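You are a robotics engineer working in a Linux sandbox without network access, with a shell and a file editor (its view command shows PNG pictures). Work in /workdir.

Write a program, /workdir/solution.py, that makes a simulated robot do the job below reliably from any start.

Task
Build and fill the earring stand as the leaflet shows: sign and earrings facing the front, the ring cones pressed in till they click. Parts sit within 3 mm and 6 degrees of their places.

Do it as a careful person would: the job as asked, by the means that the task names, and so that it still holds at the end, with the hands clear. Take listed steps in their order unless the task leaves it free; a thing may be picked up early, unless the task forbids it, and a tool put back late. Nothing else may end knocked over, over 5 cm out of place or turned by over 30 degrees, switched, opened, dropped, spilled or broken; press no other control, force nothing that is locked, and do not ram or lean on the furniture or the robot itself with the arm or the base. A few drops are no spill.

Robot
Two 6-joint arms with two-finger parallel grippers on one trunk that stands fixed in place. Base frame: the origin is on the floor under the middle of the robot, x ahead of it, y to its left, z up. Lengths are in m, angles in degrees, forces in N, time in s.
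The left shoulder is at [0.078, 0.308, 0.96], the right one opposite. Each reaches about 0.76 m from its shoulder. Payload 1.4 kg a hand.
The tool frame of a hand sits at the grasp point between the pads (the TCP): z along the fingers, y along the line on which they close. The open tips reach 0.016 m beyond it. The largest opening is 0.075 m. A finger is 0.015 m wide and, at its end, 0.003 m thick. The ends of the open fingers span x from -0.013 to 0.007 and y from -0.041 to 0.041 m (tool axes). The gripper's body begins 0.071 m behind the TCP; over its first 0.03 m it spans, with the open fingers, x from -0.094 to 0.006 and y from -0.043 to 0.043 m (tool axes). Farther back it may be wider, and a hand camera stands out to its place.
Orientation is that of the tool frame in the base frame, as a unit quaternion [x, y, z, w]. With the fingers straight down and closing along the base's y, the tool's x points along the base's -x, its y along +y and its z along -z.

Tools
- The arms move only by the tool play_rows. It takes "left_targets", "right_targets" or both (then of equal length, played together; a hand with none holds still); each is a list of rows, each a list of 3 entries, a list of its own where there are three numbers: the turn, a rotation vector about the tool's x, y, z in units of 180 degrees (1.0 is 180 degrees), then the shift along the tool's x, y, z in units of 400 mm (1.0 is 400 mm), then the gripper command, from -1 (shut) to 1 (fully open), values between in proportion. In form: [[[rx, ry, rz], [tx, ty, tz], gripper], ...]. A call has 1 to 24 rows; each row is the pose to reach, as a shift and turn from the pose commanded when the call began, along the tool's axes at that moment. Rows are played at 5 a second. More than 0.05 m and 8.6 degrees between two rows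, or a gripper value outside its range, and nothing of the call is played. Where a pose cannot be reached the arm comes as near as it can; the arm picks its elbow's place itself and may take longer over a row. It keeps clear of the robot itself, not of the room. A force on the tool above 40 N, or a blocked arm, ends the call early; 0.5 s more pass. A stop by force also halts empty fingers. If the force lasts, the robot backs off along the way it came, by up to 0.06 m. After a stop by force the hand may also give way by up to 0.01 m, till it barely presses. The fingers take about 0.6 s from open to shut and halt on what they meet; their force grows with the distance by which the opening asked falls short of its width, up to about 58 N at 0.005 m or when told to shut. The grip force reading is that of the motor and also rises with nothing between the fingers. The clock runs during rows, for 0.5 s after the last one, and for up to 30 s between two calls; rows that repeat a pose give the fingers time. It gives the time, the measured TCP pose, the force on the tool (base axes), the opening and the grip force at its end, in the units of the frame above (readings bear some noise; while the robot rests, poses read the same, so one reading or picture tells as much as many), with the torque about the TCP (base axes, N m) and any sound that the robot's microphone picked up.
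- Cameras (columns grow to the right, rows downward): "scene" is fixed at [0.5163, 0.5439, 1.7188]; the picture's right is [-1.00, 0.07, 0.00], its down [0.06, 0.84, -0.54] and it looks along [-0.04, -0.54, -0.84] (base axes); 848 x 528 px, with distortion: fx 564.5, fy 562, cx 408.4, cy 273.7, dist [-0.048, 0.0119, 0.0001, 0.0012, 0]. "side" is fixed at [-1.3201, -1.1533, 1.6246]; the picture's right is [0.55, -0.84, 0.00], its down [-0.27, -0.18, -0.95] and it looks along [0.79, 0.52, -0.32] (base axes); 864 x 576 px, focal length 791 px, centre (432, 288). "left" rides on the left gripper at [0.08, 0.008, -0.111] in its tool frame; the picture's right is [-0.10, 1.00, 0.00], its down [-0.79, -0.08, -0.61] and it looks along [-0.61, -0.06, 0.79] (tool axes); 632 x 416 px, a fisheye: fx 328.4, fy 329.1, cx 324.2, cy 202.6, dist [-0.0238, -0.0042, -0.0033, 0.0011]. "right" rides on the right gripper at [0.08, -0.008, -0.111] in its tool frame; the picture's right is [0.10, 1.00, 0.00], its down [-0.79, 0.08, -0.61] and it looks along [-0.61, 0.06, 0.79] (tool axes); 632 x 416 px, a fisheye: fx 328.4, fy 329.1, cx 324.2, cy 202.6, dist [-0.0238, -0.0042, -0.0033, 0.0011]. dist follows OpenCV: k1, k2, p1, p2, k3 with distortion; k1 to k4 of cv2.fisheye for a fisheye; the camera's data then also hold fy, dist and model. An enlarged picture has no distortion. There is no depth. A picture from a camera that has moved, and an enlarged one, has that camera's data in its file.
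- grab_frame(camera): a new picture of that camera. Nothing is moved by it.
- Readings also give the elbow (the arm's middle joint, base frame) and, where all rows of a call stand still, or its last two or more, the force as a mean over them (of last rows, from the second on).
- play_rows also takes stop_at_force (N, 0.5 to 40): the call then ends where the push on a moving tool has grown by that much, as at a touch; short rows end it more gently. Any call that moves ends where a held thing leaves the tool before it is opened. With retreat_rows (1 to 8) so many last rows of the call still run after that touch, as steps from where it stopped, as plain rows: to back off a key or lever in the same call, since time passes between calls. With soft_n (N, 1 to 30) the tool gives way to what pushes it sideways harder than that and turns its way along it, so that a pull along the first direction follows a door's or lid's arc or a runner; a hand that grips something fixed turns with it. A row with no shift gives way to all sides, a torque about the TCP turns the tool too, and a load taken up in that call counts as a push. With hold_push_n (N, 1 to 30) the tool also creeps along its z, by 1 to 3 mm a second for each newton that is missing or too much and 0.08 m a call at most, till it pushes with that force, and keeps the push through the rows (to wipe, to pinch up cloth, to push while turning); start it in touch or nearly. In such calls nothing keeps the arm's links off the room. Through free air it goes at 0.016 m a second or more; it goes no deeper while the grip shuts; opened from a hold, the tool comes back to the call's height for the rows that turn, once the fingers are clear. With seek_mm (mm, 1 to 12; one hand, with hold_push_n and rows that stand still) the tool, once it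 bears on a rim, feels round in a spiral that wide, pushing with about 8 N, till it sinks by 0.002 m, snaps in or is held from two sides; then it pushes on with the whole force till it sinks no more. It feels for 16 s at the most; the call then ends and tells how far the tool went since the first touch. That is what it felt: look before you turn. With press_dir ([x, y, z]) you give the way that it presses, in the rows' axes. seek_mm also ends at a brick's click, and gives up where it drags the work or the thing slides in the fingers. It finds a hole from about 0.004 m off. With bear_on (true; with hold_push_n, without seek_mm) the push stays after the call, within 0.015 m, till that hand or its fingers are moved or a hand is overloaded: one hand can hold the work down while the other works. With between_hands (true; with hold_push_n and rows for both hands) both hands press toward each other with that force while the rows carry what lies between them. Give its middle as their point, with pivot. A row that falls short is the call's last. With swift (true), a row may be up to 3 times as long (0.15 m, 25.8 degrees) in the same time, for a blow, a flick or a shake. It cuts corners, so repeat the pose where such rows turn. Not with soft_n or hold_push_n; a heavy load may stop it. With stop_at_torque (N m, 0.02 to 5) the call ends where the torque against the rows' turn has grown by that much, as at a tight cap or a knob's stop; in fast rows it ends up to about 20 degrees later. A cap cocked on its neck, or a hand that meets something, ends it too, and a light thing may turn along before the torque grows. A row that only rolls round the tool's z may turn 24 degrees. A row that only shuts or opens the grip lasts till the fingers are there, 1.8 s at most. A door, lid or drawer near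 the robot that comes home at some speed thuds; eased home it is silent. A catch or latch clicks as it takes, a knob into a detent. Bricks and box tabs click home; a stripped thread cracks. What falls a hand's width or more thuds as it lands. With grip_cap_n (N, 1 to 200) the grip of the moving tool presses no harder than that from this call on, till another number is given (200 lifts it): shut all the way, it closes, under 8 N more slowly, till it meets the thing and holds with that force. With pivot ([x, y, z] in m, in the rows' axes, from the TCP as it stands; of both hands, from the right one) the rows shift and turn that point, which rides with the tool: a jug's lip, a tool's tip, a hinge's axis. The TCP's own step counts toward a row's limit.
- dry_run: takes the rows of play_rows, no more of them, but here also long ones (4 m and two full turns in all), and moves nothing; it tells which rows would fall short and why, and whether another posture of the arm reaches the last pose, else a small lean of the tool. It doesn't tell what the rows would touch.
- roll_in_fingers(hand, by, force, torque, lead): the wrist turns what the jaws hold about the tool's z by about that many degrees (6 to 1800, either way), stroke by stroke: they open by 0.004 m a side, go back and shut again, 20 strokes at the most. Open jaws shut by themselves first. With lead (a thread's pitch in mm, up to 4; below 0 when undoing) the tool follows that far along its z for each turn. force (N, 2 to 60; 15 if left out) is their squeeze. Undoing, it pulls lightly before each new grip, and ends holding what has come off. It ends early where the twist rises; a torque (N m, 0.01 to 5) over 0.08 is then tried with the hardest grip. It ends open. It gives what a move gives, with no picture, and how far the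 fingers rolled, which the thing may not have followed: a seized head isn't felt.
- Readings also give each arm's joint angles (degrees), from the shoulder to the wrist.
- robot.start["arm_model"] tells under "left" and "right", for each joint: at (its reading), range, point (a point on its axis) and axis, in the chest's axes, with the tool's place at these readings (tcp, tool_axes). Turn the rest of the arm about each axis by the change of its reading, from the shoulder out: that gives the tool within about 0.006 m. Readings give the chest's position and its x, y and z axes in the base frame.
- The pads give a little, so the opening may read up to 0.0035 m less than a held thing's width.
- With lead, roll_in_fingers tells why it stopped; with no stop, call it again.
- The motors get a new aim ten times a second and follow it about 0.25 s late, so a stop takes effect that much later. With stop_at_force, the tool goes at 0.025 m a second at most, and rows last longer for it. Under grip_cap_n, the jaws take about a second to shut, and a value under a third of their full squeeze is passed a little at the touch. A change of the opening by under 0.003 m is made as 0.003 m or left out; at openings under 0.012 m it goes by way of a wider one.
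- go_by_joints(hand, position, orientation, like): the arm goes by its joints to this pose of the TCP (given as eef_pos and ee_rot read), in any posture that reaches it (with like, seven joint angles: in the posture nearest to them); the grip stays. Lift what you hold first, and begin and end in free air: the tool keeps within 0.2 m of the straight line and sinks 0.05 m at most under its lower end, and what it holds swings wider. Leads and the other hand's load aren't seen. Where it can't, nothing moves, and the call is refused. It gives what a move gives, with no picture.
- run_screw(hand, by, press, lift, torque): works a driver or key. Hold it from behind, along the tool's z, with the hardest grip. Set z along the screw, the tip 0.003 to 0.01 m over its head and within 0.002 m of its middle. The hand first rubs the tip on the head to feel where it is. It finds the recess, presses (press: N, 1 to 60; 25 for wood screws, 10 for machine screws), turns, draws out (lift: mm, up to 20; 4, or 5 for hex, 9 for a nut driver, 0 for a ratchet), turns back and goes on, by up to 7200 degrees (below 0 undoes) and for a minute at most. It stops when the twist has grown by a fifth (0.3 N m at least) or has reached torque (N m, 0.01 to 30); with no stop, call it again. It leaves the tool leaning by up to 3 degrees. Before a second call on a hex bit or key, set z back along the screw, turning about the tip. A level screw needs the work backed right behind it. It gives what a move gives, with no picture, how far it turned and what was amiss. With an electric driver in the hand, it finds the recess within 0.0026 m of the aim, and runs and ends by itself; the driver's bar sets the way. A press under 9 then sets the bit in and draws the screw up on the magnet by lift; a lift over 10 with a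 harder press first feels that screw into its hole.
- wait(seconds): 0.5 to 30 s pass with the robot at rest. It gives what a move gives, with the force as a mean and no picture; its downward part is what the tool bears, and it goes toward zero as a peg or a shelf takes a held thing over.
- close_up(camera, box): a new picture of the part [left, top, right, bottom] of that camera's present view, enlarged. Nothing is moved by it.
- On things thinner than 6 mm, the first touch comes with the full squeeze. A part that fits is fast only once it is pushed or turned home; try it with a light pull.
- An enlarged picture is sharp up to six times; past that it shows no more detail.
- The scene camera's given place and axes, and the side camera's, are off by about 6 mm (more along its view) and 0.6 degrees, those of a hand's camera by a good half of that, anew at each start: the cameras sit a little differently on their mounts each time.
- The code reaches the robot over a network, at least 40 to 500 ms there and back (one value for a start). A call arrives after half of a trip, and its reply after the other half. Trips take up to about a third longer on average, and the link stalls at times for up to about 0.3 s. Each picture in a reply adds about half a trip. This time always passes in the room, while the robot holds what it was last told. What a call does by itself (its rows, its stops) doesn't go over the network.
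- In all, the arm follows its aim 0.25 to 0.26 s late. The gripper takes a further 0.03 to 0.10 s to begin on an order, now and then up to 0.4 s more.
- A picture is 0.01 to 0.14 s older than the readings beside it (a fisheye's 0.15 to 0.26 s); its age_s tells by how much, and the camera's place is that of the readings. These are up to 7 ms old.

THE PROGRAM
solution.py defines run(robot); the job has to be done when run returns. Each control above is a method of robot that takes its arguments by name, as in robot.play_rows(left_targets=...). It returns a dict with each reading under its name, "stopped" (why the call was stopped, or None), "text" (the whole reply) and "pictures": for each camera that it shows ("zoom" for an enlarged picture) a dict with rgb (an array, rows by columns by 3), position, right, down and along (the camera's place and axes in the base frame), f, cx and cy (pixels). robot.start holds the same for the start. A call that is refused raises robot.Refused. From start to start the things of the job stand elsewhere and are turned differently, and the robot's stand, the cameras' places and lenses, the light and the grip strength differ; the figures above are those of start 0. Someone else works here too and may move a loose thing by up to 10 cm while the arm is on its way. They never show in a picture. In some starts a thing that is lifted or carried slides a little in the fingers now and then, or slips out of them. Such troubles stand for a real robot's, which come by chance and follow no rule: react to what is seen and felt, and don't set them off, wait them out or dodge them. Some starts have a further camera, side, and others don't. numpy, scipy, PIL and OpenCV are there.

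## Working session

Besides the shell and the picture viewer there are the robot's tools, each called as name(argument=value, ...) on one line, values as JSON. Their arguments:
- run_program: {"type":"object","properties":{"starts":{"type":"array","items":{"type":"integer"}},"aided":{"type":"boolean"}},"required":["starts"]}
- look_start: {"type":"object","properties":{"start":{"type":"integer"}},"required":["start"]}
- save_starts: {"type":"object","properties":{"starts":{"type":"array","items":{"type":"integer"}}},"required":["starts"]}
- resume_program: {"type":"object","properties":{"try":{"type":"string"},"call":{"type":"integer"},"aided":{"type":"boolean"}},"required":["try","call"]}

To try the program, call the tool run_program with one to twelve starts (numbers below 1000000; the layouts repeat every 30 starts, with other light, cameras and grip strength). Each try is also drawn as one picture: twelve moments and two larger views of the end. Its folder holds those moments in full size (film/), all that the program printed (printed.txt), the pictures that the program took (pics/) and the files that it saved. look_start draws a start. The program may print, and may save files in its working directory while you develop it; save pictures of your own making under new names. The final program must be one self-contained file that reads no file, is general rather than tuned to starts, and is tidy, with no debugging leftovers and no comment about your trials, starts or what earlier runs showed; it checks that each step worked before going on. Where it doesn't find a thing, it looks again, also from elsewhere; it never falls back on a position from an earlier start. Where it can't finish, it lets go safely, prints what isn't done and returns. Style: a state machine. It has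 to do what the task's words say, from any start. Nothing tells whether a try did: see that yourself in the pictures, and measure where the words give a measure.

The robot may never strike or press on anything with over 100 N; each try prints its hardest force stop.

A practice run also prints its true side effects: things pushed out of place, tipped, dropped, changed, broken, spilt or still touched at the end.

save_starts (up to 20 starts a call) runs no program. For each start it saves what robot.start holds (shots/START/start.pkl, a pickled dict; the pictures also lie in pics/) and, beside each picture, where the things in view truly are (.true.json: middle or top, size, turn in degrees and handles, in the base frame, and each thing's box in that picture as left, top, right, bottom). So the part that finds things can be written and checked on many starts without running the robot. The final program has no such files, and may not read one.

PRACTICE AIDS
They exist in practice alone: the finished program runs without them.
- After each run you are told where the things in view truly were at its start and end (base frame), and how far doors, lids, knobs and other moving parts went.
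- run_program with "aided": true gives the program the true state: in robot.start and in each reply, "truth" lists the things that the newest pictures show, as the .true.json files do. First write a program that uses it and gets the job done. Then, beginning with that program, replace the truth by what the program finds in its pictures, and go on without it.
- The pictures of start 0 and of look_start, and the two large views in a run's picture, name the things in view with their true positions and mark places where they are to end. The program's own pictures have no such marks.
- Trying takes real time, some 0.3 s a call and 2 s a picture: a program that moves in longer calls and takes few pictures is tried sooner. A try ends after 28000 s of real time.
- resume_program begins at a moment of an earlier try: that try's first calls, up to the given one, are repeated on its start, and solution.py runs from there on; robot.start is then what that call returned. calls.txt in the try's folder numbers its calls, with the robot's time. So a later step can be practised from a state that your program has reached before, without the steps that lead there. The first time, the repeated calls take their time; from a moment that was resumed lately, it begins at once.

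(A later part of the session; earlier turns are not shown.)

```bash
cd /workdir; cat src/c_vision.py src/c_finder.py
```

```text
# ---------------------------------------------------------------- vision


Sight = namedtuple("Sight", "views camera screen grey", defaults=[None])


def no_screen(points):
    return np.zeros(len(points), bool)


class View:
    """One picture with its lens."""

    def __init__(self, picture):
        axes = np.array([picture["right"], picture["down"], picture["along"]]).T
        self.frame = pose(picture["position"], Rotation.from_matrix(axes).as_matrix())
        self.focal = np.array([picture["f"], picture.get("fy", picture["f"])])
        self.centre = np.array([picture["cx"], picture["cy"]]) - 0.5
        self.model = picture.get("model")
        self.dist = picture.get("dist")
        self.rgb = np.asarray(picture["rgb"], np.float32)
        self.size = np.array(self.rgb.shape[1::-1])
        self.tone = cv2.GaussianBlur(self.rgb, (0, 0), 0.7) + 20

    def project(self, points):
        """Pixels of points given in the camera's frame."""
        flat = points[..., :2] / np.maximum(points[..., 2:], 1e-3)
        r2 = (flat ** 2).sum(-1, keepdims=True)
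        if self.model == "fisheye":
            r = np.sqrt(r2) + 1e-9
            angle = np.arctan(r)
            flat = flat * angle * np.polyval(np.r_[self.dist[::-1], 1], angle ** 2) / r
        elif self.model == "radial":
            k1, k2, p1, p2, k3 = self.dist
            r2 = np.minimum(r2, 1.5)
            x, y = flat[..., :1], flat[..., 1:]
            skew = np.concatenate([2 * p1 * x * y + p2 * (r2 + 2 * x * x), p1 * (r2 + 2 * y * y) + 2 * p2 * x * y], -1)
            flat = flat * (1 + r2 * (k1 + r2 * (k2 + r2 * k3))) + skew
        return flat * self.focal + self.centre

    def shows(self, points, border=3):
        pixels = self.project(points)
        inside = ((pixels > border) & (pixels < self.size - 1 - border)).all(-1)
        return inside & (points[..., 2] > 0.5 * np.linalg.norm(points, axis=-1))

    def sample(self, image, pixels):
        flat = pixels.reshape(len(pixels), -1, 2).astype(np.float32)
        values = cv2.remap(image, flat, None, cv2.INTER_LINEAR, borderMode=cv2.BORDER_REPLICATE)
        return values.reshape(pixels.shape[:-1] + image.shape[2:])


def spread(shift=(0, 0, 0), turn=(0, 0, 0), about=(0, 0, 0)):
    """How far a pose may be off, in mm and degrees: one column for each free motion."""
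    matrix = np.diag(np.r_[np.array(shift) * MM, np.array(turn) * DEG])
    matrix[:3, 3:] = np.cross(about, matrix[3:, 3:].T).T
    return matrix[:, np.abs(matrix).sum(0) > 0]


def carried(motions, frame):
    """The same motions, given in the axes of a frame that rides along."""
    shifts = motions[:3] + np.cross(motions[3:].T, frame[:3, 3]).T
    return np.vstack([frame[:3, :3].T @ shifts, frame[:3, :3].T @ motions[3:]])


class Body:
    """A shape with a pose in its parent's frame (the robot's without one)."""

    def __init__(self, shape, local, parent=None):
        self.shape, self.local, self.parent = shape, local, parent

    @property
    def frame(self):
        return self.local if self.parent is None else self.parent.frame @ self.local

    def lineage(self):
        return [self] + ([] if self.parent is None else self.parent.lineage())


def nudged(frame, motion):
    return frame @ pose(motion[:3], rot(motion[3:]))


def hidden(points, eye, body):
    """Which points the body hides from the eye."""
    if not body.shape.boxes:
        return np.zeros(len(points), bool)
    to_body = inv(body.frame)
    starts = apply(to_body, points)
    rays = apply(to_body, eye) - starts
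    scale = 1 / np.where(np.abs(rays) < 1e-9, 1e-9, rays)

    def cross(low, high):
        a, b = (low - starts) * scale, (high - starts) * scale
        return np.maximum(np.minimum(a, b).max(1), 0) < np.minimum(np.maximum(a, b).min(1), 1)

    result = cross(*body.shape.bounds)
    return np.any([cross(*box) for box in body.shape.boxes], 0) if result.any() else result


def colours_at(sight, points, blockers):
    """The logarithms of the colours that the wide picture shows at those of the points that it can see."""
    view, eye = sight.views[0], sight.camera.frame
    seen = apply(inv(eye), points)
    clear = view.shows(seen) & ~sight.screen(seen) & ~np.any([hidden(points, eye[:3, 3], body) for body in blockers], 0)
    return np.log(view.sample(view.tone, view.project(seen[clear]))) if clear.any() else np.zeros((0, 3))


def likeness(colours, tint):
    """From 0 to 1: how near colours come to a tint of red to green, blue to green and brightness, shade allowed for."""
    red, blue, light = colours[..., 0] - colours[..., 1], colours[..., 2] - colours[..., 1], colours.mean(-1) - tint[2]
    off = ((red - tint[0]) ** 2 + (blue - tint[1]) ** 2) / 0.13 ** 2 + (light / np.where(light > 0, 0.3, 0.7)) ** 2
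    return 1 / (1 + (off / 2.5) ** 3)


class Marks:
    """Points on the model edges that a view shows, each with the picture's edges found beside it."""

    CANDIDATES = 5

    def __init__(self, view, sight, bodies, pitch, blockers=()):
        self.view, self.camera = view, sight.camera
        eye, to_camera = self.camera.frame[:3, 3], inv(self.camera.frame)
        ends, owners, dark = [], [], []
        for index, body in enumerate(bodies):
            edges, sides = body.shape.outline(apply(inv(body.frame), eye))
            ends.append(apply(body.frame, edges))
            dark.append(sides @ body.frame[:3, :3].T)
            owners.append(np.full(len(edges), index))
        ends, owners, dark = np.concatenate(ends), np.concatenate(owners), np.concatenate(dark)
        rays = ends - eye
        rays /= np.linalg.norm(rays, axis=2, keepdims=True)
        lengths = np.linalg.norm(rays[:, 0] - rays[:, 1], axis=1) * view.focal[0]
        counts = np.where(lengths > 4, np.maximum(1, lengths // pitch), 0).astype(int)
        edge = np.repeat(np.arange(len(ends)), counts)
        share = (np.arange(len(edge)) - np.repeat(np.cumsum(counts) - counts, counts) + 0.5) / counts[edge]
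        points = ends[edge, 0] + share[:, None] * (ends[edge, 1] - ends[edge, 0])
        seen = apply(to_camera, points)
        keep = view.shows(seen) & ~sight.screen(seen)
        edge, share, points = edge[keep], share[keep], points[keep]
        keep = np.ones(len(edge), bool)
        for index, body in enumerate([*bodies, *blockers]):
            tested = keep & ((owners[edge] != index) | body.shape.hides_itself)
            keep[tested] = ~hidden(points[tested], eye, body)
        self.edge, self.share, self.points = edge[keep], share[keep], points[keep]
        self.owner = owners[self.edge]
        along = (ends[self.edge, 1] - ends[self.edge, 0]) @ to_camera[:3, :3].T
        seen = apply(to_camera, self.points)
        self.pixels = view.project(seen)
        slope = np.stack([view.project(seen + 1e-5 * axis) - self.pixels for axis in np.eye(3)], -1) / 1e-5
        self.tangent = np.einsum("nij,nj->ni", slope, along)
        self.tangent /= np.linalg.norm(self.tangent, axis=1, keepdims=True) + 1e-12
        self.normal = self.tangent[:, ::-1] * [1, -1]
        self.gain = np.einsum("ni,nij->nj", self.normal, slope) @ to_camera[:3, :3]
        self.polarity = np.sign(np.einsum("ni,ni->n", self.gain, dark[self.edge]))
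        crowd = np.bincount(self.edge, minlength=1)[self.edge]
        self.say = np.sqrt(12 / (4 + crowd))
        self.leeway = np.hypot(1.1, 0.3 * MM * np.linalg.norm(self.gain, axis=1))
        self.noise = np.sqrt(0.5 ** 2 + crowd * (0.12 ** 2 + (0.1 * MM) ** 2 * (self.gain ** 2).sum(1)))

    def slopes(self, node, doubt, bodies):
        """How the marks move across their edges with each free motion of one node."""
        moved = np.array([node in body.lineage() for body in bodies], float) - (node in self.camera.lineage())
        frame = node.frame
        gain = self.gain @ frame[:3, :3]
        arms = apply(inv(frame), self.points)
        return moved[self.owner, None] * (np.hstack([gain, np.cross(arms, gain)]) @ doubt)

    def search(self, reach):
        """Offsets and strengths of the sharpest colour steps within reach of each mark."""
        radius = int(reach.max()) + 4
        steps = np.arange(-radius, radius + 1)
        grid = (self.pixels[:, None, None] + steps[None, :, None, None] * self.normal[:, None, None]
                + np.linspace(-2.4, 2.4, 5)[None, None, :, None] * self.tangent[:, None, None])
        profile = self.view.sample(self.view.tone, grid).mean(2)
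        change = np.gradient(profile, axis=1)
        light = change.mean(2)
        strength = np.sqrt(light ** 2 + 1.5 * ((change - light[..., None]) ** 2).mean(2))
        strength *= np.where(light * self.polarity[:, None] > 0, 0.15, 1.0)
        left, middle, right = strength[:, 2:-4], strength[:, 3:-3], strength[:, 4:-2]
        sharp = (middle - 0.8 * np.minimum(strength[:, :-6], strength[:, 6:])) / profile[:, 3:-3].mean(2) - 0.003
        offsets = steps[3:-3] + 0.5 * (left - right) / np.minimum(left - 2 * middle + right, -1e-9)
        peak = (middle > left) & (middle >= right) & (sharp > 0) & (np.abs(steps[3:-3]) <= reach[:, None])
        value = np.where(peak, sharp / (np.abs(sharp) + 0.02), 0)
        best = np.argsort(-value * np.exp(-0.5 * (steps[3:-3] / reach[:, None]) ** 2), axis=1)[:, :self.CANDIDATES]
        return np.take_along_axis(np.where(peak, offsets, 0), best, 1), np.take_along_axis(value, best, 1)


class Fit:
    """Moves the camera and the bodies, within the doubt about each, till the model edges lie on the pictures'."""

    def __init__(self, sights, bodies, doubts, blockers=(), rounds=3, starts=1500):
        self.sights, self.bodies, self.doubts, self.blockers = sights, bodies, doubts, blockers
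        self.columns = np.cumsum([0] + [doubt.shape[1] for doubt in doubts.values()])
        self.before = [node.local for node in doubts]
        self.state = np.zeros(self.columns[-1])
        self.random = np.random.default_rng(0)
        self.support = np.zeros(len(bodies))
        self.count = np.zeros(len(bodies), int)
        self.evidence = 0.0
        for index in range(rounds):
            if not self.improve(0.3 ** index, starts if index == 0 else starts // 8, index == rounds - 1):
                break

    def improve(self, share, starts, last):
        self.marks = [Marks(view, sight, self.bodies, 8 if last else 14, self.blockers)
                      for sight in self.sights for view in sight.views]
        self.marks = [marks for marks in self.marks if len(marks.edge)]
        if not self.marks:
            return False
        slopes = [np.hstack([marks.slopes(*pair, self.bodies) for pair in self.doubts.items()]) for marks in self.marks]
        reach = [np.clip(3 * share * np.linalg.norm(slope, axis=1), 5, 90) for slope in slopes]
        found = [marks.search(limit) for marks, limit in zip(self.marks, reach)]
        self.offsets, self.values = (np.concatenate(part).astype(np.float32) for part in zip(*found))
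        self.slope, reach = np.concatenate(slopes), np.concatenate(reach)
        self.noise = np.concatenate([marks.noise for marks in self.marks])
        step = self.best_step(share, starts, reach)
        self.place(self.state + step)
        owner = np.concatenate([marks.owner for marks in self.marks])
        self.weight, self.target = self.match(step[None], 1.2)
        self.miss = self.target[0] - self.slope @ step
        self.count = np.bincount(owner, minlength=len(self.bodies))
        near = self.match(step[None], np.concatenate([marks.leeway for marks in self.marks]))[0][0]
        self.support = np.bincount(owner, near, len(self.bodies)) / np.maximum(self.count, 1)
        self.evidence = (near - 0.4) @ np.concatenate([marks.say for marks in self.marks])
        return True

    def match(self, steps, width, rows=slice(None)):
        """For each trial step: every mark's best picture edge, as a weight and an offset."""
        offsets = self.offsets[rows]
        miss = (offsets - (steps @ self.slope[rows].T).astype(np.float32)[..., None]) / np.reshape(width, (-1, 1))
        weights = self.values[rows] * np.exp(-0.5 * miss ** 2)
        best = weights.argmax(2)
        return weights.max(2), offsets[np.arange(len(offsets)), best]

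    def merit(self, steps, width, rows=slice(None)):
        worth = self.noise[rows] ** -0.5
        agreement = self.match(steps, width, rows)[0] @ worth * (self.noise ** -0.5).sum() / worth.sum()
        return agreement - 0.5 * ((self.state + steps) ** 2).sum(1)

    def best_step(self, share, starts, reach):
        """Tries many poses, lets the most promising ones settle on the edges, and keeps the best."""
        rows = self.random.permutation(len(reach))[:350]
        steps = share * self.random.standard_normal((starts, len(self.state)))
        steps[0] = 0
        ranks = np.argsort(-self.merit(steps, np.maximum(reach[rows] / 12, 1.5), rows))
        steps = steps[np.r_[0, ranks[:max(4, starts // 60)]]]
        for scale in (8, 8, 12, 12, 18, 25, 35, 50, 100, 100):
            steps = self.settle(steps, np.maximum(reach / scale, 1.3))
        steps = steps[[self.merit(steps, 1.3).argmax()]]
        for _ in range(4):
            steps = self.settle(steps, 1.0)
        return steps[0]

    def settle(self, steps, width):
        weights, targets = self.match(steps, width)
        weights = weights / (self.noise ** 2 + (np.asarray(width) - 1.0) ** 2)
        weighted = weights[:, None, :] * self.slope.T
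        matrices = weighted @ self.slope + np.eye(len(self.state))
        return np.linalg.solve(matrices, weighted @ targets[..., None] - self.state[:, None])[..., 0]

    def place(self, state):
        self.state = state
        for (node, doubt), local, first in zip(self.doubts.items(), self.before, self.columns):
            node.local = nudged(local, doubt @ state[first:first + doubt.shape[1]])

    def undo(self):
        self.place(np.zeros_like(self.state))

    @property
    def convincing(self):
        return self.agreement()[0] > 0.5 or self.evidence > 80

    def agreement(self, whole=None):
        """How well the pictures bear out a body with all that it carries (0 to 1), and on how many marks."""
        chosen = [i for i, body in enumerate(self.bodies) if whole is None or whole in body.lineage()]
        count = self.count[chosen].sum()
        return (self.support[chosen] @ self.count[chosen]) / max(count, 1), count


class Finder:
    """Lays a picture's edges flat on level planes, to find a known outline anywhere in a region (mm) of a frame."""

    def __init__(self, sight, frame, region, known=(), tint=None, cell=2.0):
        self.view, self.screen, self.frame, self.cell = sight.views[0], sight.screen, frame, cell
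        self.to_camera = inv(sight.camera.frame) @ frame
        self.grid = np.stack(np.meshgrid(*(np.arange(low, high, cell) for low, high in region), indexing="ij"), -1)
        self.unexplained = np.ones(self.view.rgb.shape[:2], np.float32)
        if tint is not None:
            patches = cv2.erode(likeness(np.log(self.view.tone) - sight.grey, tint).astype(np.float32), np.ones((3, 3)))
            self.unexplained = cv2.dilate(patches, np.ones((9, 9)))
        for pixel in Marks(self.view, sight, known, 2).pixels if known else ():
            cv2.circle(self.unexplained, tuple(np.round(pixel).astype(int).tolist()), 1, 0.0, -1)
        self.fields = {}

    def field(self, height):
        """The edges in one plane, as vectors at twice their angle."""
        if height not in self.fields:
            points = apply(self.to_camera, np.dstack([self.grid, np.full(self.grid.shape[:2], height)]) * MM)
            pixels = self.view.project(points)
            tone = cv2.GaussianBlur(np.log(self.view.sample(self.view.tone, pixels)), (0, 0), 0.6)
            slope = np.gradient(tone, axis=0) + 1j * np.gradient(tone, axis=1)
            light = slope.mean(2)
            field = light ** 2 + 3 * ((slope - light[..., None]) ** 2).mean(2)
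            strength = np.sqrt(np.abs(field))
            ridge = np.maximum(strength - 0.9 * cv2.GaussianBlur(strength, (0, 0), 1.5) - 0.001, 0)
            weight = ridge / (ridge + 0.006) * self.view.shows(points) * self.view.sample(self.unexplained, pixels)
            weight[weight > 0] *= ~self.screen(points[weight > 0])
            field *= weight / (np.abs(field) + 1e-12)
            self.fields[height] = cv2.GaussianBlur(np.dstack([field.real, field.imag]).astype(np.float32), (0, 0), 0.7)
        return self.fields[height]

    def scores(self, edges):
        """For each place in the region, the length (mm) of these level edges that the picture shows there."""
        total = 0
        heights = np.round(edges[:, 0, 2])
        for height in np.unique(heights):
            cells, vectors = [], []
            for start, end in edges[heights == height, :, :2] / self.cell:
                way = complex(*(end - start))
                count = math.ceil(abs(way))
                cells.append(start + (np.arange(count)[:, None] + 0.5) / count * (end - start))
                vectors += [-way ** 2 / abs(way) / count * self.cell] * count
            cells, vectors = np.round(np.concatenate(cells)).astype(int), np.array(vectors)
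            half = np.abs(cells).max(0)
            kernel = np.zeros((*(2 * half + 1), 2), np.float32)
            np.add.at(kernel, tuple((cells + half).T), np.column_stack([vectors.real, vectors.imag]))
            padded = np.pad(self.field(height), [(half[0],) * 2, (half[1],) * 2, (0, 0)])
            total = total + cv2.matchTemplate(padded, kernel, cv2.TM_CCORR)
        return total

    def best(self, edges, yaws, count):
        """The best places for level edges (mm) at any of some turns, as (score, level frame), each well apart."""
        score, choice = np.full(self.grid.shape[:2], -np.inf), np.zeros(self.grid.shape[:2])
        for yaw in yaws:
            trial = self.scores(edges @ turned(yaw).T)
            score, choice = np.maximum(score, trial), np.where(trial > score, yaw, choice)
        found = []
        for _ in range(count):
            cell = np.unravel_index(score.argmax(), score.shape)
            found.append((score[cell], self.frame @ at(*self.grid[cell], 0, turned(choice[cell]))))
            offset = (self.grid - self.grid[cell]) @ turned(choice[cell])[:2, :2]
            score[(np.abs(offset) < np.abs(edges[..., :2]).max((0, 1)) / 2 + 4).all(2)] = -np.inf
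        return found


def laid_down(shape, rotation):
    """The pose in which a shape, so turned, lies on level ground with its middle over the origin."""
    points = shape.points @ rotation.T
    low, high = points.min(0), points.max(0)
    return pose(-np.r_[(low + high)[:2] / 2, low[2]], rotation)


def length_of(edges):
    return np.linalg.norm(edges[:, 1] - edges[:, 0], axis=1).sum()


def top_edges(shape, frame):
    """The level edges (mm) of a shape in a pose that can be seen from any side above it."""
    edges = apply(frame, shape.edges)
    edges = edges[np.abs(edges[:, 0, 2] - edges[:, 1, 2]) < 0.1 * MM]
    middles, body = edges.mean(1), Body(shape, frame)
    covered = [hidden(middles, np.array([x, y, 9.0]), body) for x, y in ((2, 2), (2, -2), (-2, 2), (-2, -2))]
    return edges[~np.any(covered, 0)] / MM
```

```bash
cd /workdir; cat src/d_arm.py; sed -n 1,300p src/e_bench.py
```

```text
# ---------------------------------------------------------------- arms


class Arm:
    """Moves one hand to true poses, and learns from its camera how far the joints' readings are off."""

    SWING = np.array([1.1, 0, 0, 0, 1.2, 1.2]) * DEG
    STIFFNESS = np.array([80, 80, 80, 10, 10, 10])
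    BACKLASH = np.array([0.25, 0.08, 0.08, 0.1, 0.15, 0.15]) * DEG

    def __init__(self, robot, side):
        start = robot.start
        self.robot, self.side = robot, side
        self.chain = Chain(start["arm_model"][side], pose(start["chest position"], np.array(start["chest axes"]).T))
        self.camera = Body(None, np.eye(4))
        self.sights = np.zeros((0, 12))
        self.kernel_inverse = np.zeros((0, 0))
        self.mount = self.built_mount = inv(self.reading_in(start)) @ View(start["pictures"][side]).frame
        self.read(start)
        self.command, self.slack = self.angles, np.zeros(6)
        self.opening = 75.0
        self.load, self.held_width = None, 0.0
        self.heard = ""
        self.grey = None

    @property
    def tool(self):
        return self.camera.local @ inv(self.mount)

    @property
    def body(self):
        return Body(hand_shape(round(self.width)), inv(self.mount), self.camera)

    def reading_in(self, reply):
        return pose(reply[self.side + "_eef_pos"], Rotation.from_quat(reply[self.side + "_ee_rot"]).as_matrix())

    def read(self, reply):
        seed = np.array(reply[self.side + "_joint angles"])[Chain.JOINTS] * DEG
        self.width = reply[self.side + "_grip_width"] / MM
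        self.take_reading(self.reading_in(reply), seed)

    def take_reading(self, reading, seed):
        self.angles = self.chain.solve(reading, seed)
        self.camera.local = self.chain.forward(self.angles + self.offset(self.angles)) @ self.mount

    @staticmethod
    def kernel(a, b):
        """How alike the joints' errors are in two postures."""
        squares = (((a[:, None] - b) / DEG * [1, 1, 0.7, 0.6, 0.6, 0.3]) ** 2).sum(2)
        return (1.8 ** 2 + 0.6 ** 2 * np.exp(-squares / (2 * 25 ** 2)) + 0.15 ** 2 * np.exp(-squares / 32)) * DEG ** 2

    def offset(self, angles):
        return (self.kernel(angles[None], self.sights[:, :6]) @ self.kernel_inverse @ self.sights[:, 6:])[0]

    def camera_doubt(self):
        here, likeness = self.angles[None], self.kernel(self.angles[None], self.sights[:, :6])
        variance = (self.kernel(here, here) - likeness @ self.kernel_inverse @ likeness.T)[0, 0]
        tool, jacobian = self.chain.jacobian(self.angles)
        motions = carried(np.kron(np.eye(2), tool[:3, :3].T) @ jacobian, self.mount)
        return motions * np.sqrt(variance + self.BACKLASH ** 2)

    def learn(self):
        """Takes the camera's fitted place as a measure of the joints' errors in this posture."""
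        sight = np.r_[self.angles, self.chain.solve(self.tool, self.angles) - self.angles]
        distinct = np.abs(self.sights[:, :6] - self.angles).max(1) > 1.5 * DEG
        self.sights = np.vstack([self.sights[distinct][-80:], sight])
        postures = self.sights[:, :6]
        self.kernel_inverse = np.linalg.inv(self.kernel(postures, postures) + (0.1 * DEG) ** 2 * np.eye(len(postures)))

    def pictures(self, focus=None, size=240):
        """The hand camera's picture, and an enlarged part of it around a point."""
        wide = View(self.robot.grab_frame(camera=self.side)["pictures"][self.side])
        self.take_reading(wide.frame @ inv(self.built_mount), self.angles)
        if focus is None:
            return [wide]
        corner = np.clip(wide.project(apply(inv(self.camera.frame), focus)) - size / 2, 0, wide.size - 1 - size)
        box = [int(value) for value in np.r_[corner, corner + size]]
        return [wide, View(self.robot.close_up(camera=self.side, box=box)["pictures"]["zoom"])]

    def find_mount(self, views):
        """Finds where the camera truly sits, from the open fingers in its pictures."""
        camera, fingers = Body(None, self.built_mount), Body(finger_outlines(self.width), np.eye(4))
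        fit = Fit([Sight(views, camera, no_screen)], [fingers], {camera: spread((3, 3, 3.5), (0.3, 0.3, 0.3))}, starts=800)
        if fit.agreement()[0] > 0.4:
            self.camera.local = self.tool @ camera.local
            self.mount = camera.local

    def posture(self, tool):
        """The joint readings at which the tool would truly be at this pose, and their margin in degrees."""
        angles = self.chain.posture(tool)
        if gap(self.chain.forward(angles), tool)[0] > MM:
            return angles, -90.0
        angles = angles - self.offset(angles)
        return angles, self.chain.margin(angles) / DEG

    def drive(self, tool):
        """The joint command for a true pose near the present one."""
        angles = self.chain.solve(tool, self.angles)
        if gap(self.chain.forward(angles), tool)[0] > 10 * MM:
            raise Trouble(f"a pose is out of the {self.side} arm's reach")
        return angles - self.offset(angles) + self.slack

    def play(self, commands, opening=None, strict=True, **options):
        """Plays joint commands, one to a row."""
        self.opening = self.opening if opening is None else float(np.clip(opening, 0, 75))
        low, high = self.chain.limits + np.array([[1.0], [-1.0]]) * DEG
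        path = [self.command]
        for command in np.clip(commands, low, high):
            steps = gap(self.chain.forward(path[-1]), self.chain.forward(command)) / (45 * MM, 7.5 * DEG)
            path += list(np.linspace(path[-1], command, int(steps.max()) + 2)[1:])
        for first in range(1, len(path), 24):
            from_start = inv(self.chain.forward(self.command))
            moves = [from_start @ self.chain.forward(command) for command in path[first:first + 24]]
            rows = [[(rotvec(m) / math.pi).tolist(), (m[:3, 3] / 0.4).tolist(), self.opening / 37.5 - 1] for m in moves]
            reply = self.robot.play_rows(**{self.side + "_targets": rows}, **options)
            self.read(reply)
            self.heard += str(reply.get("heard", ""))
            self.command = path[first + len(rows) - 1]
            if reply["stopped"] or "out of reach" in reply["text"]:
                self.resume(reply)
                if not strict:
                    return
                raise Trouble(f"the {self.side} arm fell short: {reply['stopped'] or 'out of reach'}")

    def resume(self, reply):
        """After a call that ended early, makes the place where the arm stands its command."""
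        self.command = self.angles
        if "now the measured one" in reply["text"]:
            return
        try:
            self.read(self.robot.go_by_joints(hand=self.side, position=list(reply[self.side + "_eef_pos"]),
                                              orientation=list(reply[self.side + "_ee_rot"]),
                                              like=list(reply[self.side + "_joint angles"])))
        except self.robot.Refused:
            pass

    def set_grip(self, opening, force=200):
        self.play([self.command] * 4, opening, grip_cap_n=force)

    def slide(self, tool, step=4.0):
        """A straight move, in steps of so many millimetres."""
        start = self.tool
        distance, angle = gap(start, tool)
        count = int(max(distance / MM, 2 * angle / DEG) / step) + 2
        self.play([self.drive(blend(start, tool, share)) for share in np.linspace(0, 1, count)[1:]])

    def land(self, tool, height=12.0):
        """Comes down onto a pose; each joint arrives from the same side every time, so that it repeats well."""
        above = self.drive(raised(tool, height))
        swing = [above + share * self.SWING for share in (0, 0, 1, 1, 1, 0.7, 0.45, 0.25, 0.1, 0)]
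        self.play(swing + [self.drive(raised(tool, z)) for z in np.r_[np.linspace(height, 0, 9)[1:], 0]])

    def correct(self, aimed, gain=1.0, limit=3.0):
        """Allows for how far the tool has ended from the aimed pose."""
        error = np.linalg.solve(self.chain.jacobian(self.angles)[1], difference(self.tool, aimed))
        self.slack = np.clip(self.slack - gain * error, -limit * DEG, limit * DEG)

    def yielding(self, angles, point, force):
        """How far the soft joints give way when the hand pushes at a point with a force."""
        tool, jacobian = self.chain.jacobian(angles)
        return jacobian.T @ np.r_[force, np.cross(point - tool[:3, 3], force)] / self.STIFFNESS

    def push(self, frame, point, force, rows, strict=True):
        """Leads the load toward a pose, in which it would push with a point of it and a force (N)."""
        tool = frame @ self.grip_pose()
        command = self.drive(tool) + self.yielding(self.chain.solve(tool, self.angles), apply(frame, point), force)
        self.play(list(np.linspace(self.command, command, rows + 1)[1:]) + [command], strict=strict)

    def relax(self):
        """Stops pressing on whatever the hand or its load touches."""
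        self.play(np.linspace(self.command, self.angles, 4)[1:])

    def hold(self, part, grip):
        """Takes a part on: the fingers have centred it, but along them it sits where the hand happened to be."""
        off = inv(part.frame @ grip) @ self.tool
        grip = grip @ pose(off[:3, 3] * [1, 0, 1], rot(rotvec(off) * EY))
        self.load = part
        part.parent, part.local = self.camera, inv(grip @ self.mount)
        self.held_width = self.width

    def grip_pose(self):
        """The tool's pose in the frame of the part that it holds."""
        return inv(self.mount @ self.load.local)


# ---------------------------------------------------------------- the parts and the bench


Grip = namedtuple("Grip", "cost frame width up")
Sweep = namedtuple("Sweep", "way offset beyond tilt drop")


@dataclass(eq=False)
class Kind:
    """A sort of part: how it is gripped, and how it is worked into its seat (mm, N, degrees)."""

    name: str
    shape: Shape
    grips: list
    room: float                 # beside each open finger
    hover: float                # the height from which the fingers come down on it
    tint: tuple = None          # its colour against the tray's grey felt
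    rests: tuple = ()           # turns in which it can lie on level ground
    side_grips: tuple = ()      # for taking it up from its side
    yaws: tuple = (0,)          # turns that leave it looking the same
    squeeze: float = 200
    depth: float = 0            # how far it sinks into its seat
    toe: tuple = (0, 0, 0)      # the point that feels for the seat
    ends: tuple = ((0, 0, 0),)  # points that must be down when it is home
    slack: float = 2.0          # by how much they may be up when it is let go
    down: float = 2.5
    sideways: float = 3.0
    sweeps: tuple = ()
    snap: float = 0             # the hardest push for a part that has to click
    pivot: float = 0.3          # how far it tends to turn in the fingers when it is pressed in

    @property
    def tactics(self):
        """The sweeps, and their mirror image for another try."""
        return [self.sweeps, tuple(sweep._replace(way=sweep.way * (1, -1, 1)) for sweep in self.sweeps)]

    def staged(self, shift, sweeps):
        """A pose in the seat's frame: the toe is shifted, and the part has the tilts of some sweeps."""
        toe = np.array(self.toe) * MM
        turn = sum((np.cross(EZ, sweep.way) * sweep.tilt * DEG for sweep in sweeps), np.zeros(3))
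        return pose(toe + shift * MM, rot(turn)) @ pose(-toe)

    def heights(self, frame):
        """How high the ends are when the part has a pose in its seat's frame."""
        return apply(frame, np.array(self.ends) * MM)[:, 2] / MM - np.array(self.ends)[:, 2]

    def offset(self, sweeps):
        """Where the toe touches down beside the seat."""
        return self.depth * EZ - sum(sweep.way * sweep.offset for sweep in sweeps)


def grips(width, options, rest=np.eye(3)):
    """Grips from above on a part that is turned as it rests; each option is a cost, a place, a yaw and a lean."""
    return [Grip(cost, pose(rotation=rest.T) @ at(*place, hand_turn(yaw, lean)), width, rest[2])
            for cost, place, yaw, lean in options]


BASE_KIND = Kind("base", BASE, grips(23.7, [(abs(lean - 25) / 10, (-10, side * 113.15, 8), 0, lean)
                                            for side in (-1, 1) for lean in (25, 35, 45)]), room=1.7, hover=16,
                 rests=(turned(0),))
CHEEK_KIND = Kind("cheek", CHEEK, grips(6, [(abs(lean - 42) / 6 + abs(x - 64) / 10, (x, 0, 36), 0, lean)
                                            for x in (56, 64, 72) for lean in (42, 50, 58)]),
                  room=9, hover=40, depth=TAB_DEPTH, toe=(104, 0, -TAB_DEPTH), ends=((24, 0, 0), (104, 0, 0)), slack=6.5,
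                  sweeps=(Sweep(EY, 3, 0, 6, 6), Sweep(EX, 3.5, 0, 4, 6)))
RAIL_KIND = Kind("rail", RAIL, grips(16, [(abs(lean - 20) / 10 + abs(y) / 15, (0, y, 21), yaw, lean) for yaw in (-90, 90)
                                          for y in (0, -20, 20, -40, 40) for lean in (5, 20, 30, 40)]),
                 side_grips=grips(22, [(abs(lean - 10) / 10 + abs(y - 70) / 15, (11, side * y, 12), yaw, lean)
                                       for side in (-1, 1) for y in (55, 70, 82) for yaw in (-90, 90) for lean in (10, 25)],
                                  turned(90, EY)),
                 room=6, hover=32, tint=(0.23, -0.19, -0.08), rests=(turned(0), turned(90, EY), turned(180, EY)), yaws=(0, 180), depth=STEP_NOTCH + RAIL_NOTCH, ends=((0, -98, 0), (0, 98, 0)), slack=2.8,
                 down=3.5, sweeps=(Sweep(-EX, 3, 0, 4, 6), Sweep(EY, 4, 9, 0, 5)))
SIGN_KIND = Kind("sign", SIGN, grips(5, [(abs(lean - 40) / 10 + 3 * (lean > 60) + abs(y - 45) / 15, (0, y, 36), -90, lean)
                                         for y in (30, 45, 60, 75) for lean in (30, 40, 50, 56, 64)]),
                 room=8, hover=36, depth=FORK_DEPTH + SIGN_NOTCH, ends=((0, -98, 0), (0, 98, 0)), slack=5,
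                 down=3, sideways=2.3, sweeps=(Sweep(-EX, 3, 0, 7, 18), Sweep(EY, 4, 28, 0, 9)))
CARD_KIND = Kind("card", CARD, grips(44, [(abs(lean - 42) / 10 + (z - 41) / 4, (-4, 0, z), 0, lean)
                                         for z in (41, 47) for lean in (42, 50, 58)]),
                 room=4.5, hover=40, squeeze=15, depth=CARD_DEPTH, slack=5.5, down=1.5, sideways=1.5,
                 sweeps=(Sweep(EX, 3.5, 0, 8, 6),), pivot=2)
CONE_KIND = Kind("ring cone", CONE, grips(26, [(abs(lean - 35) / 10 + abs(yaw) / 60, turned(yaw) @ (1 - lean / 5, 0, 20), yaw, lean)
                                               for yaw in range(-75, 76, 15) for lean in (25, 32, 39, 46)]),
                 room=5, hover=40, yaws=(0, 30, -30, 60, -60), depth=PEG, toe=(0, 0, -PEG), slack=4, down=3, sideways=2.5,
                 sweeps=(Sweep(EX, 5, 0, 9, 4),), snap=22)

RESTING = spread((1.0, 1.0, 0.3), (0.4, 0.4, 0.5))
ASKEW = spread((1.5, 1.5, 1.5), (0.7, 2.0, 0.7))
OFFERED = spread((4, 4, 4), (1.2, 1.2, 1.2))
SEATED = spread((0.3, 0.3, 0.3), (0.8, 0.5, 0.2))
IN_HAND = spread((1.0, 0.3, 1.0), (0.5, 0.7, 0.5))
SLID = spread((5, 0.3, 5), (0.4, 4, 0.4))


class Part(Body):
    def __init__(self, kind, local, parent):
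        super().__init__(kind.shape, local, parent)
        self.kind, self.name, self.colour = kind, kind.name, None
        self.berths = [(parent, local)]  # where it has been or was to go

    def rest_on(self, parent, frame):
        self.parent, self.local = parent, inv(parent.frame) @ frame


class Bench:
    """What is known of the things on the table, and the looks and moves that depend on it."""

    def __init__(self, kit, arms):
        self.arms = arms
        tray = self.tray = Body(TRAY, kit)
        self.furniture = [Body(TABLE, np.eye(4), tray), Body(TRUNK, np.eye(4))]
        self.base = Part(BASE_KIND, at(z=BASE_HEIGHT), tray)
        self.cheeks = [Part(CHEEK_KIND, at(-59, y, HOLDER_HEIGHT), tray) for y in (190, 245)]
        self.cones = [Part(CONE_KIND, at(x, 300, HOLDER_HEIGHT), tray) for x in (-22, 48)]
        self.sign = Part(SIGN_KIND, at(-2, 355, 3.5, turned(90)), tray)
        self.cards = [Part(CARD_KIND, at(x, y, 3), tray) for x in STRIPS_X for y in STRIPS_Y]
        self.rails = [Part(RAIL_KIND, np.eye(4), tray) for _ in range(3)]
        self.kit = [self.base, self.sign] + self.cheeks + self.cones + self.cards + self.rails
        self.lost = list(self.rails)
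        for rail in self.rails:
            rail.berths.clear()

    @classmethod
    def seen_in(cls, view, arms):
        """The bench as a picture of the whole table shows it; None if it does not show the kit."""
        sight = Sight([view], Body(None, view.frame), no_screen)
        finder = Finder(sight, at(z=TABLE_HEIGHT + TRAY_HEIGHT), ((250, 750), (-600, 600)))
        for _, kit in finder.best(top_edges(TRAY, np.eye(4)), np.arange(-8, 8.1, 0.5), 2):
            bench, sight.camera.local = cls(kit, arms), view.frame
            doubts = {sight.camera: spread((6, 6, 10), (0.6, 0.6, 0.6)), bench.tray: spread((15, 15, 3), (0, 0, 1.5))}
            share, count = Fit([sight], bench.bodies, doubts, starts=400).agreement()
            if share > 0.45 and count > 150:
                return bench
        return None

    @property
    def parts(self):
        return [part for part in self.kit if part not in self.lost]

    @property
    def bodies(self):
        return [self.tray] + self.parts

    def lose(self, part):
        """Strikes a part, and all that it carries, off the list of known things."""
        missing = [other for other in self.parts if part in other.lineage()]
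        for other in missing:
            if self.tray in other.lineage():
                other.berths.append((other.parent, other.local))
        part.rest_on(self.tray, part.frame)
        self.lost += sorted(missing, key=lambda other: len(other.lineage()))

    def other_hands(self, arm):
        """The other hand as an obstacle while it holds something; an empty one makes way."""
        return [other.body for other in self.arms if other is not arm and other.load]

    def clearance(self, points, without=None, limit=25.0, arm=None):
        """How near (mm) the points come to anything on the table, or to anything in an arm's way."""
        bodies = self.bodies + self.furniture + (self.other_hands(arm) if arm else [])
        return min(body.shape.distance(apply(inv(body.frame), points), limit * MM)
                   for body in bodies if body is not without) / MM

    @staticmethod
    def hand_points(opening, load=None, grip=None):
        points = [PALM_POINTS, finger_points(round(opening))]
        return np.concatenate(points + ([] if load is None else [apply(inv(grip), load.shape.points)]))

    def room_for(self, arm, part, tool, opening, force=0.0, up=EZ):
        """By how many mm or degrees the open hand is clear of things and of its joints' ends, at a pose and over it."""
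        angles, margin = arm.posture(tool)
        room = min(margin, arm.posture(shifted(tool, max(part.kind.hover, part.kind.depth + 20) * MM * up))[1]) - 3
        points = self.hand_points(opening)
        if room > 0:
            pressing = arm.chain.forward(angles + arm.yielding(angles, tool[:3, 3], -force * EZ))
            room = min(room, TRUNK.distance(apply(pressing, points), 25 * MM) / MM - 3)
        for height in (0, 15, 30, 45):
            if room > 0:
                free = self.clearance(apply(shifted(tool, height * MM * up), points), part, arm=arm)
                room = min(room, free + 2 * (height == 0))
        return room

    def can_set(self, arm, place, force):
        """Whether a hand can press its load, as it holds it, into a place and let it go there."""
        part, grip = arm.load, arm.grip_pose()
        return (abs(grip[2, 1]) < 0.3 and grip[2, 2] < -0.3
                and self.room_for(arm, part, place @ grip, arm.width + 1 + 2 * part.kind.room, force) > 0)

    def room_to_enter(self, part, place, grip, width, sweeps):
        """By how many mm the hand is clear of things when it sets a part down tilted beside a seat."""
        tool = place @ part.kind.staged(part.kind.offset(sweeps), sweeps) @ grip
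        return self.clearance(apply(tool, self.hand_points(width)), part) + 2

    def choose_grip(self, arms, part, places, choices=None):
        """The arm, grip and place (out of some, each with a cost) that serve best for moving a part; None if none."""
        def stretch(arm, frame):
            return max(0.0, (1 if arm.side == "right" else -1) * frame[1, 3] - 0.05) * 20

        options = [(grip.cost + cost + abs(yaw) % 180 / 90 + stretch(arm, part.frame) + stretch(arm, place),
                    arm, yaw, grip, place) for yaw in part.kind.yaws for grip in choices or part.kind.grips
                   if part.frame[2, :3] @ turned(yaw) @ grip.up > 0.6 for cost, place in places for arm in arms]
        best, rooms = (math.inf, None), {}

        def room(arm, frame, grip, force, up):
            key = arm, frame.round(6).tobytes(), id(grip)
            if key not in rooms:
                rooms[key] = self.room_for(arm, part, frame @ grip.frame, grip.width + 2 * part.kind.room, force, up)
            return rooms[key]

        for cost, arm, yaw, grip, place in sorted(options, key=lambda option: option[0]):
            if cost >= best[0]:
                break
            start = part.frame @ at(rotation=turned(yaw))
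            least = room(arm, start, grip, 0, start[:3, :3] @ grip.up)
            if least > 1:
                least = min(least, room(arm, place, grip, part.kind.snap, EZ))
            if least > 1:
                entry = max(self.room_to_enter(part, place, grip.frame, grip.width, way) for way in part.kind.tactics)
                least = min(least, entry, part.shape.distance(apply(grip.frame, PALM_POINTS), 25 * MM) / MM)
            if least > 1:
                best = min(best, (cost + max(0, 20 / least - 3), (arm, yaw, grip, place)), key=lambda pair: pair[0])
        if best[1] is None:
            return None
        arm, yaw, grip, place = best[1]
        part.local = part.local @ at(rotation=turned(yaw))
        return arm, grip, place

    def meeting_places(self, part):
        """Poses in the air, each with a cost, in which one hand can hold a part out to the other."""
        middle = pose(-np.mean(part.shape.bounds, 0))
        return [(abs(tilt) / 45 + abs(y) / 100 + abs(x - 380) / 50, at(x, y, 950, turned(yaw) @ turned(tilt, EY)) @ middle)
                for x in (340, 380, 420) for y in (-70, 0, 70) for yaw in range(0, 360, 45) for tilt in (-40, -20, 0, 20, 40)]

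    def choose_meeting(self, giver, taker, places):
        """The giver's pose in which the taker can grip the load for one of some places; None if there is none."""
        part, grip, camera = giver.load, giver.grip_pose(), giver.camera.local
        tools = [(cost, place @ grip) for cost, place in self.meeting_places(part)]
        tools = [(cost + 60 / margin, tool) for cost, tool in tools for margin in [giver.posture(tool)[1]] if margin > 8]
        try:
            for _, tool in sorted(tools, key=lambda pair: pair[0])[:25]:
                giver.camera.local = tool @ giver.mount
                points = apply(tool, self.hand_points(giver.width, part, grip))
                if self.clearance(points, part) > 24 and self.choose_grip([taker], part, places):
                    return tool
        finally:
            giver.camera.local = camera
        return None

    def ground(self, points):
        """The height, in the tray's frame, of the level surface under all of the points; None if there is none."""
        x, y, _ = (apply(inv(self.tray.frame), points) / MM).T
        if x.min() > -204 and x.max() < 119 and np.abs(y).max() < 397:
            return 0.0
        if x.min() > -225 and x.max() < 150 and np.abs(y).min() > 410 and np.abs(y).max() < 510:
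            return -TRAY_HEIGHT
        return None

    def free_places(self, part, keep_off):
        """Places where a part can stand clear of all else and of a body, the handiest ones first."""
        places = []
        for x, y, yaw in np.ndindex(10, 41, 4):
            place = self.tray.frame @ at(-190 + 15 * x, -500 + 25 * y, 0, turned(45 * yaw))
            points = apply(place, part.shape.points[::5])
            ground = self.ground(points)
            if ground is None or keep_off.shape.distance(apply(inv(keep_off.frame), points), 20 * MM) < 20 * MM:
                continue
            room = self.clearance(points * [1, 1, 0] + apply(self.tray.frame, 29 * MM * EZ) * EZ, part, 30)
            if room > 17:
                reach = math.hypot(place[0, 3] - 0.36, (abs(place[1, 3]) - 0.25) / 2)
                places.append((min(yaw, 4 - yaw) + 60 / room + 15 * reach, raised(place, ground)))
        return sorted(places, key=lambda pair: pair[0])[:60]

    def free_stock(self, part):
        """The empty slots or holes in the stock that take a part just as its seat does."""
        kin = [other for other in self.cheeks + self.cones + self.cards if other.kind is part.kind]
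        places = [self.tray.frame @ other.berths[0][1] for other in kin]
        return [place for place in places if all(other is part or gap(place, other.frame)[0] > 15 * MM for other in kin)]

    def spots_for(self, arm):
        """Poses in which a hand's load, turned as it is, just touches the tray with room around it; the best first."""
        part, grip = arm.load, arm.grip_pose()
        rest = laid_down(part.shape, part.frame[:3, :3])
        points, places = self.hand_points(arm.width + 15, part, grip), []
        for x, y, yaw in product(range(-180, 60, 20), range(-380, 381, 20), (0, 45, -45, 90, -90)):
            place = self.tray.frame @ at(x, y, 0, turned(yaw)) @ rest
            if self.ground(apply(place, part.shape.points[::5])) == 0 and arm.posture(place @ grip)[1] > 5:
                room = self.clearance(apply(raised(place @ grip, 12), points), part, 14)
                if room > 10:
                    places.append((abs(yaw) / 45 + gap(place, part.frame)[0] / 0.1 - room, place))
        return [place for _, place in sorted(places, key=lambda pair: pair[0])]

    def route(self, arm, start, goal, top, back):
        """Joint readings along a way that rises to a height, draws back, crosses over and comes down."""
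        ends = []
        for tool in (start, goal):
            rise = max(0.0, top - tool[2, 3]) / MM
            frames = [raised(tool, height) for height in np.linspace(0, rise, int(rise / 30) + 2)]
            ends.append(frames + [shifted(frames[-1], -back * MM * EX)])
        low, high = arm.chain.limits + np.array([[2.0], [-2.0]]) * DEG
        corners = np.clip([arm.angles] + [arm.posture(tool)[0] for tool in ends[0][1:] + ends[1][::-1]], low, high)
        frames = [arm.chain.forward(angles) for angles in corners]
```

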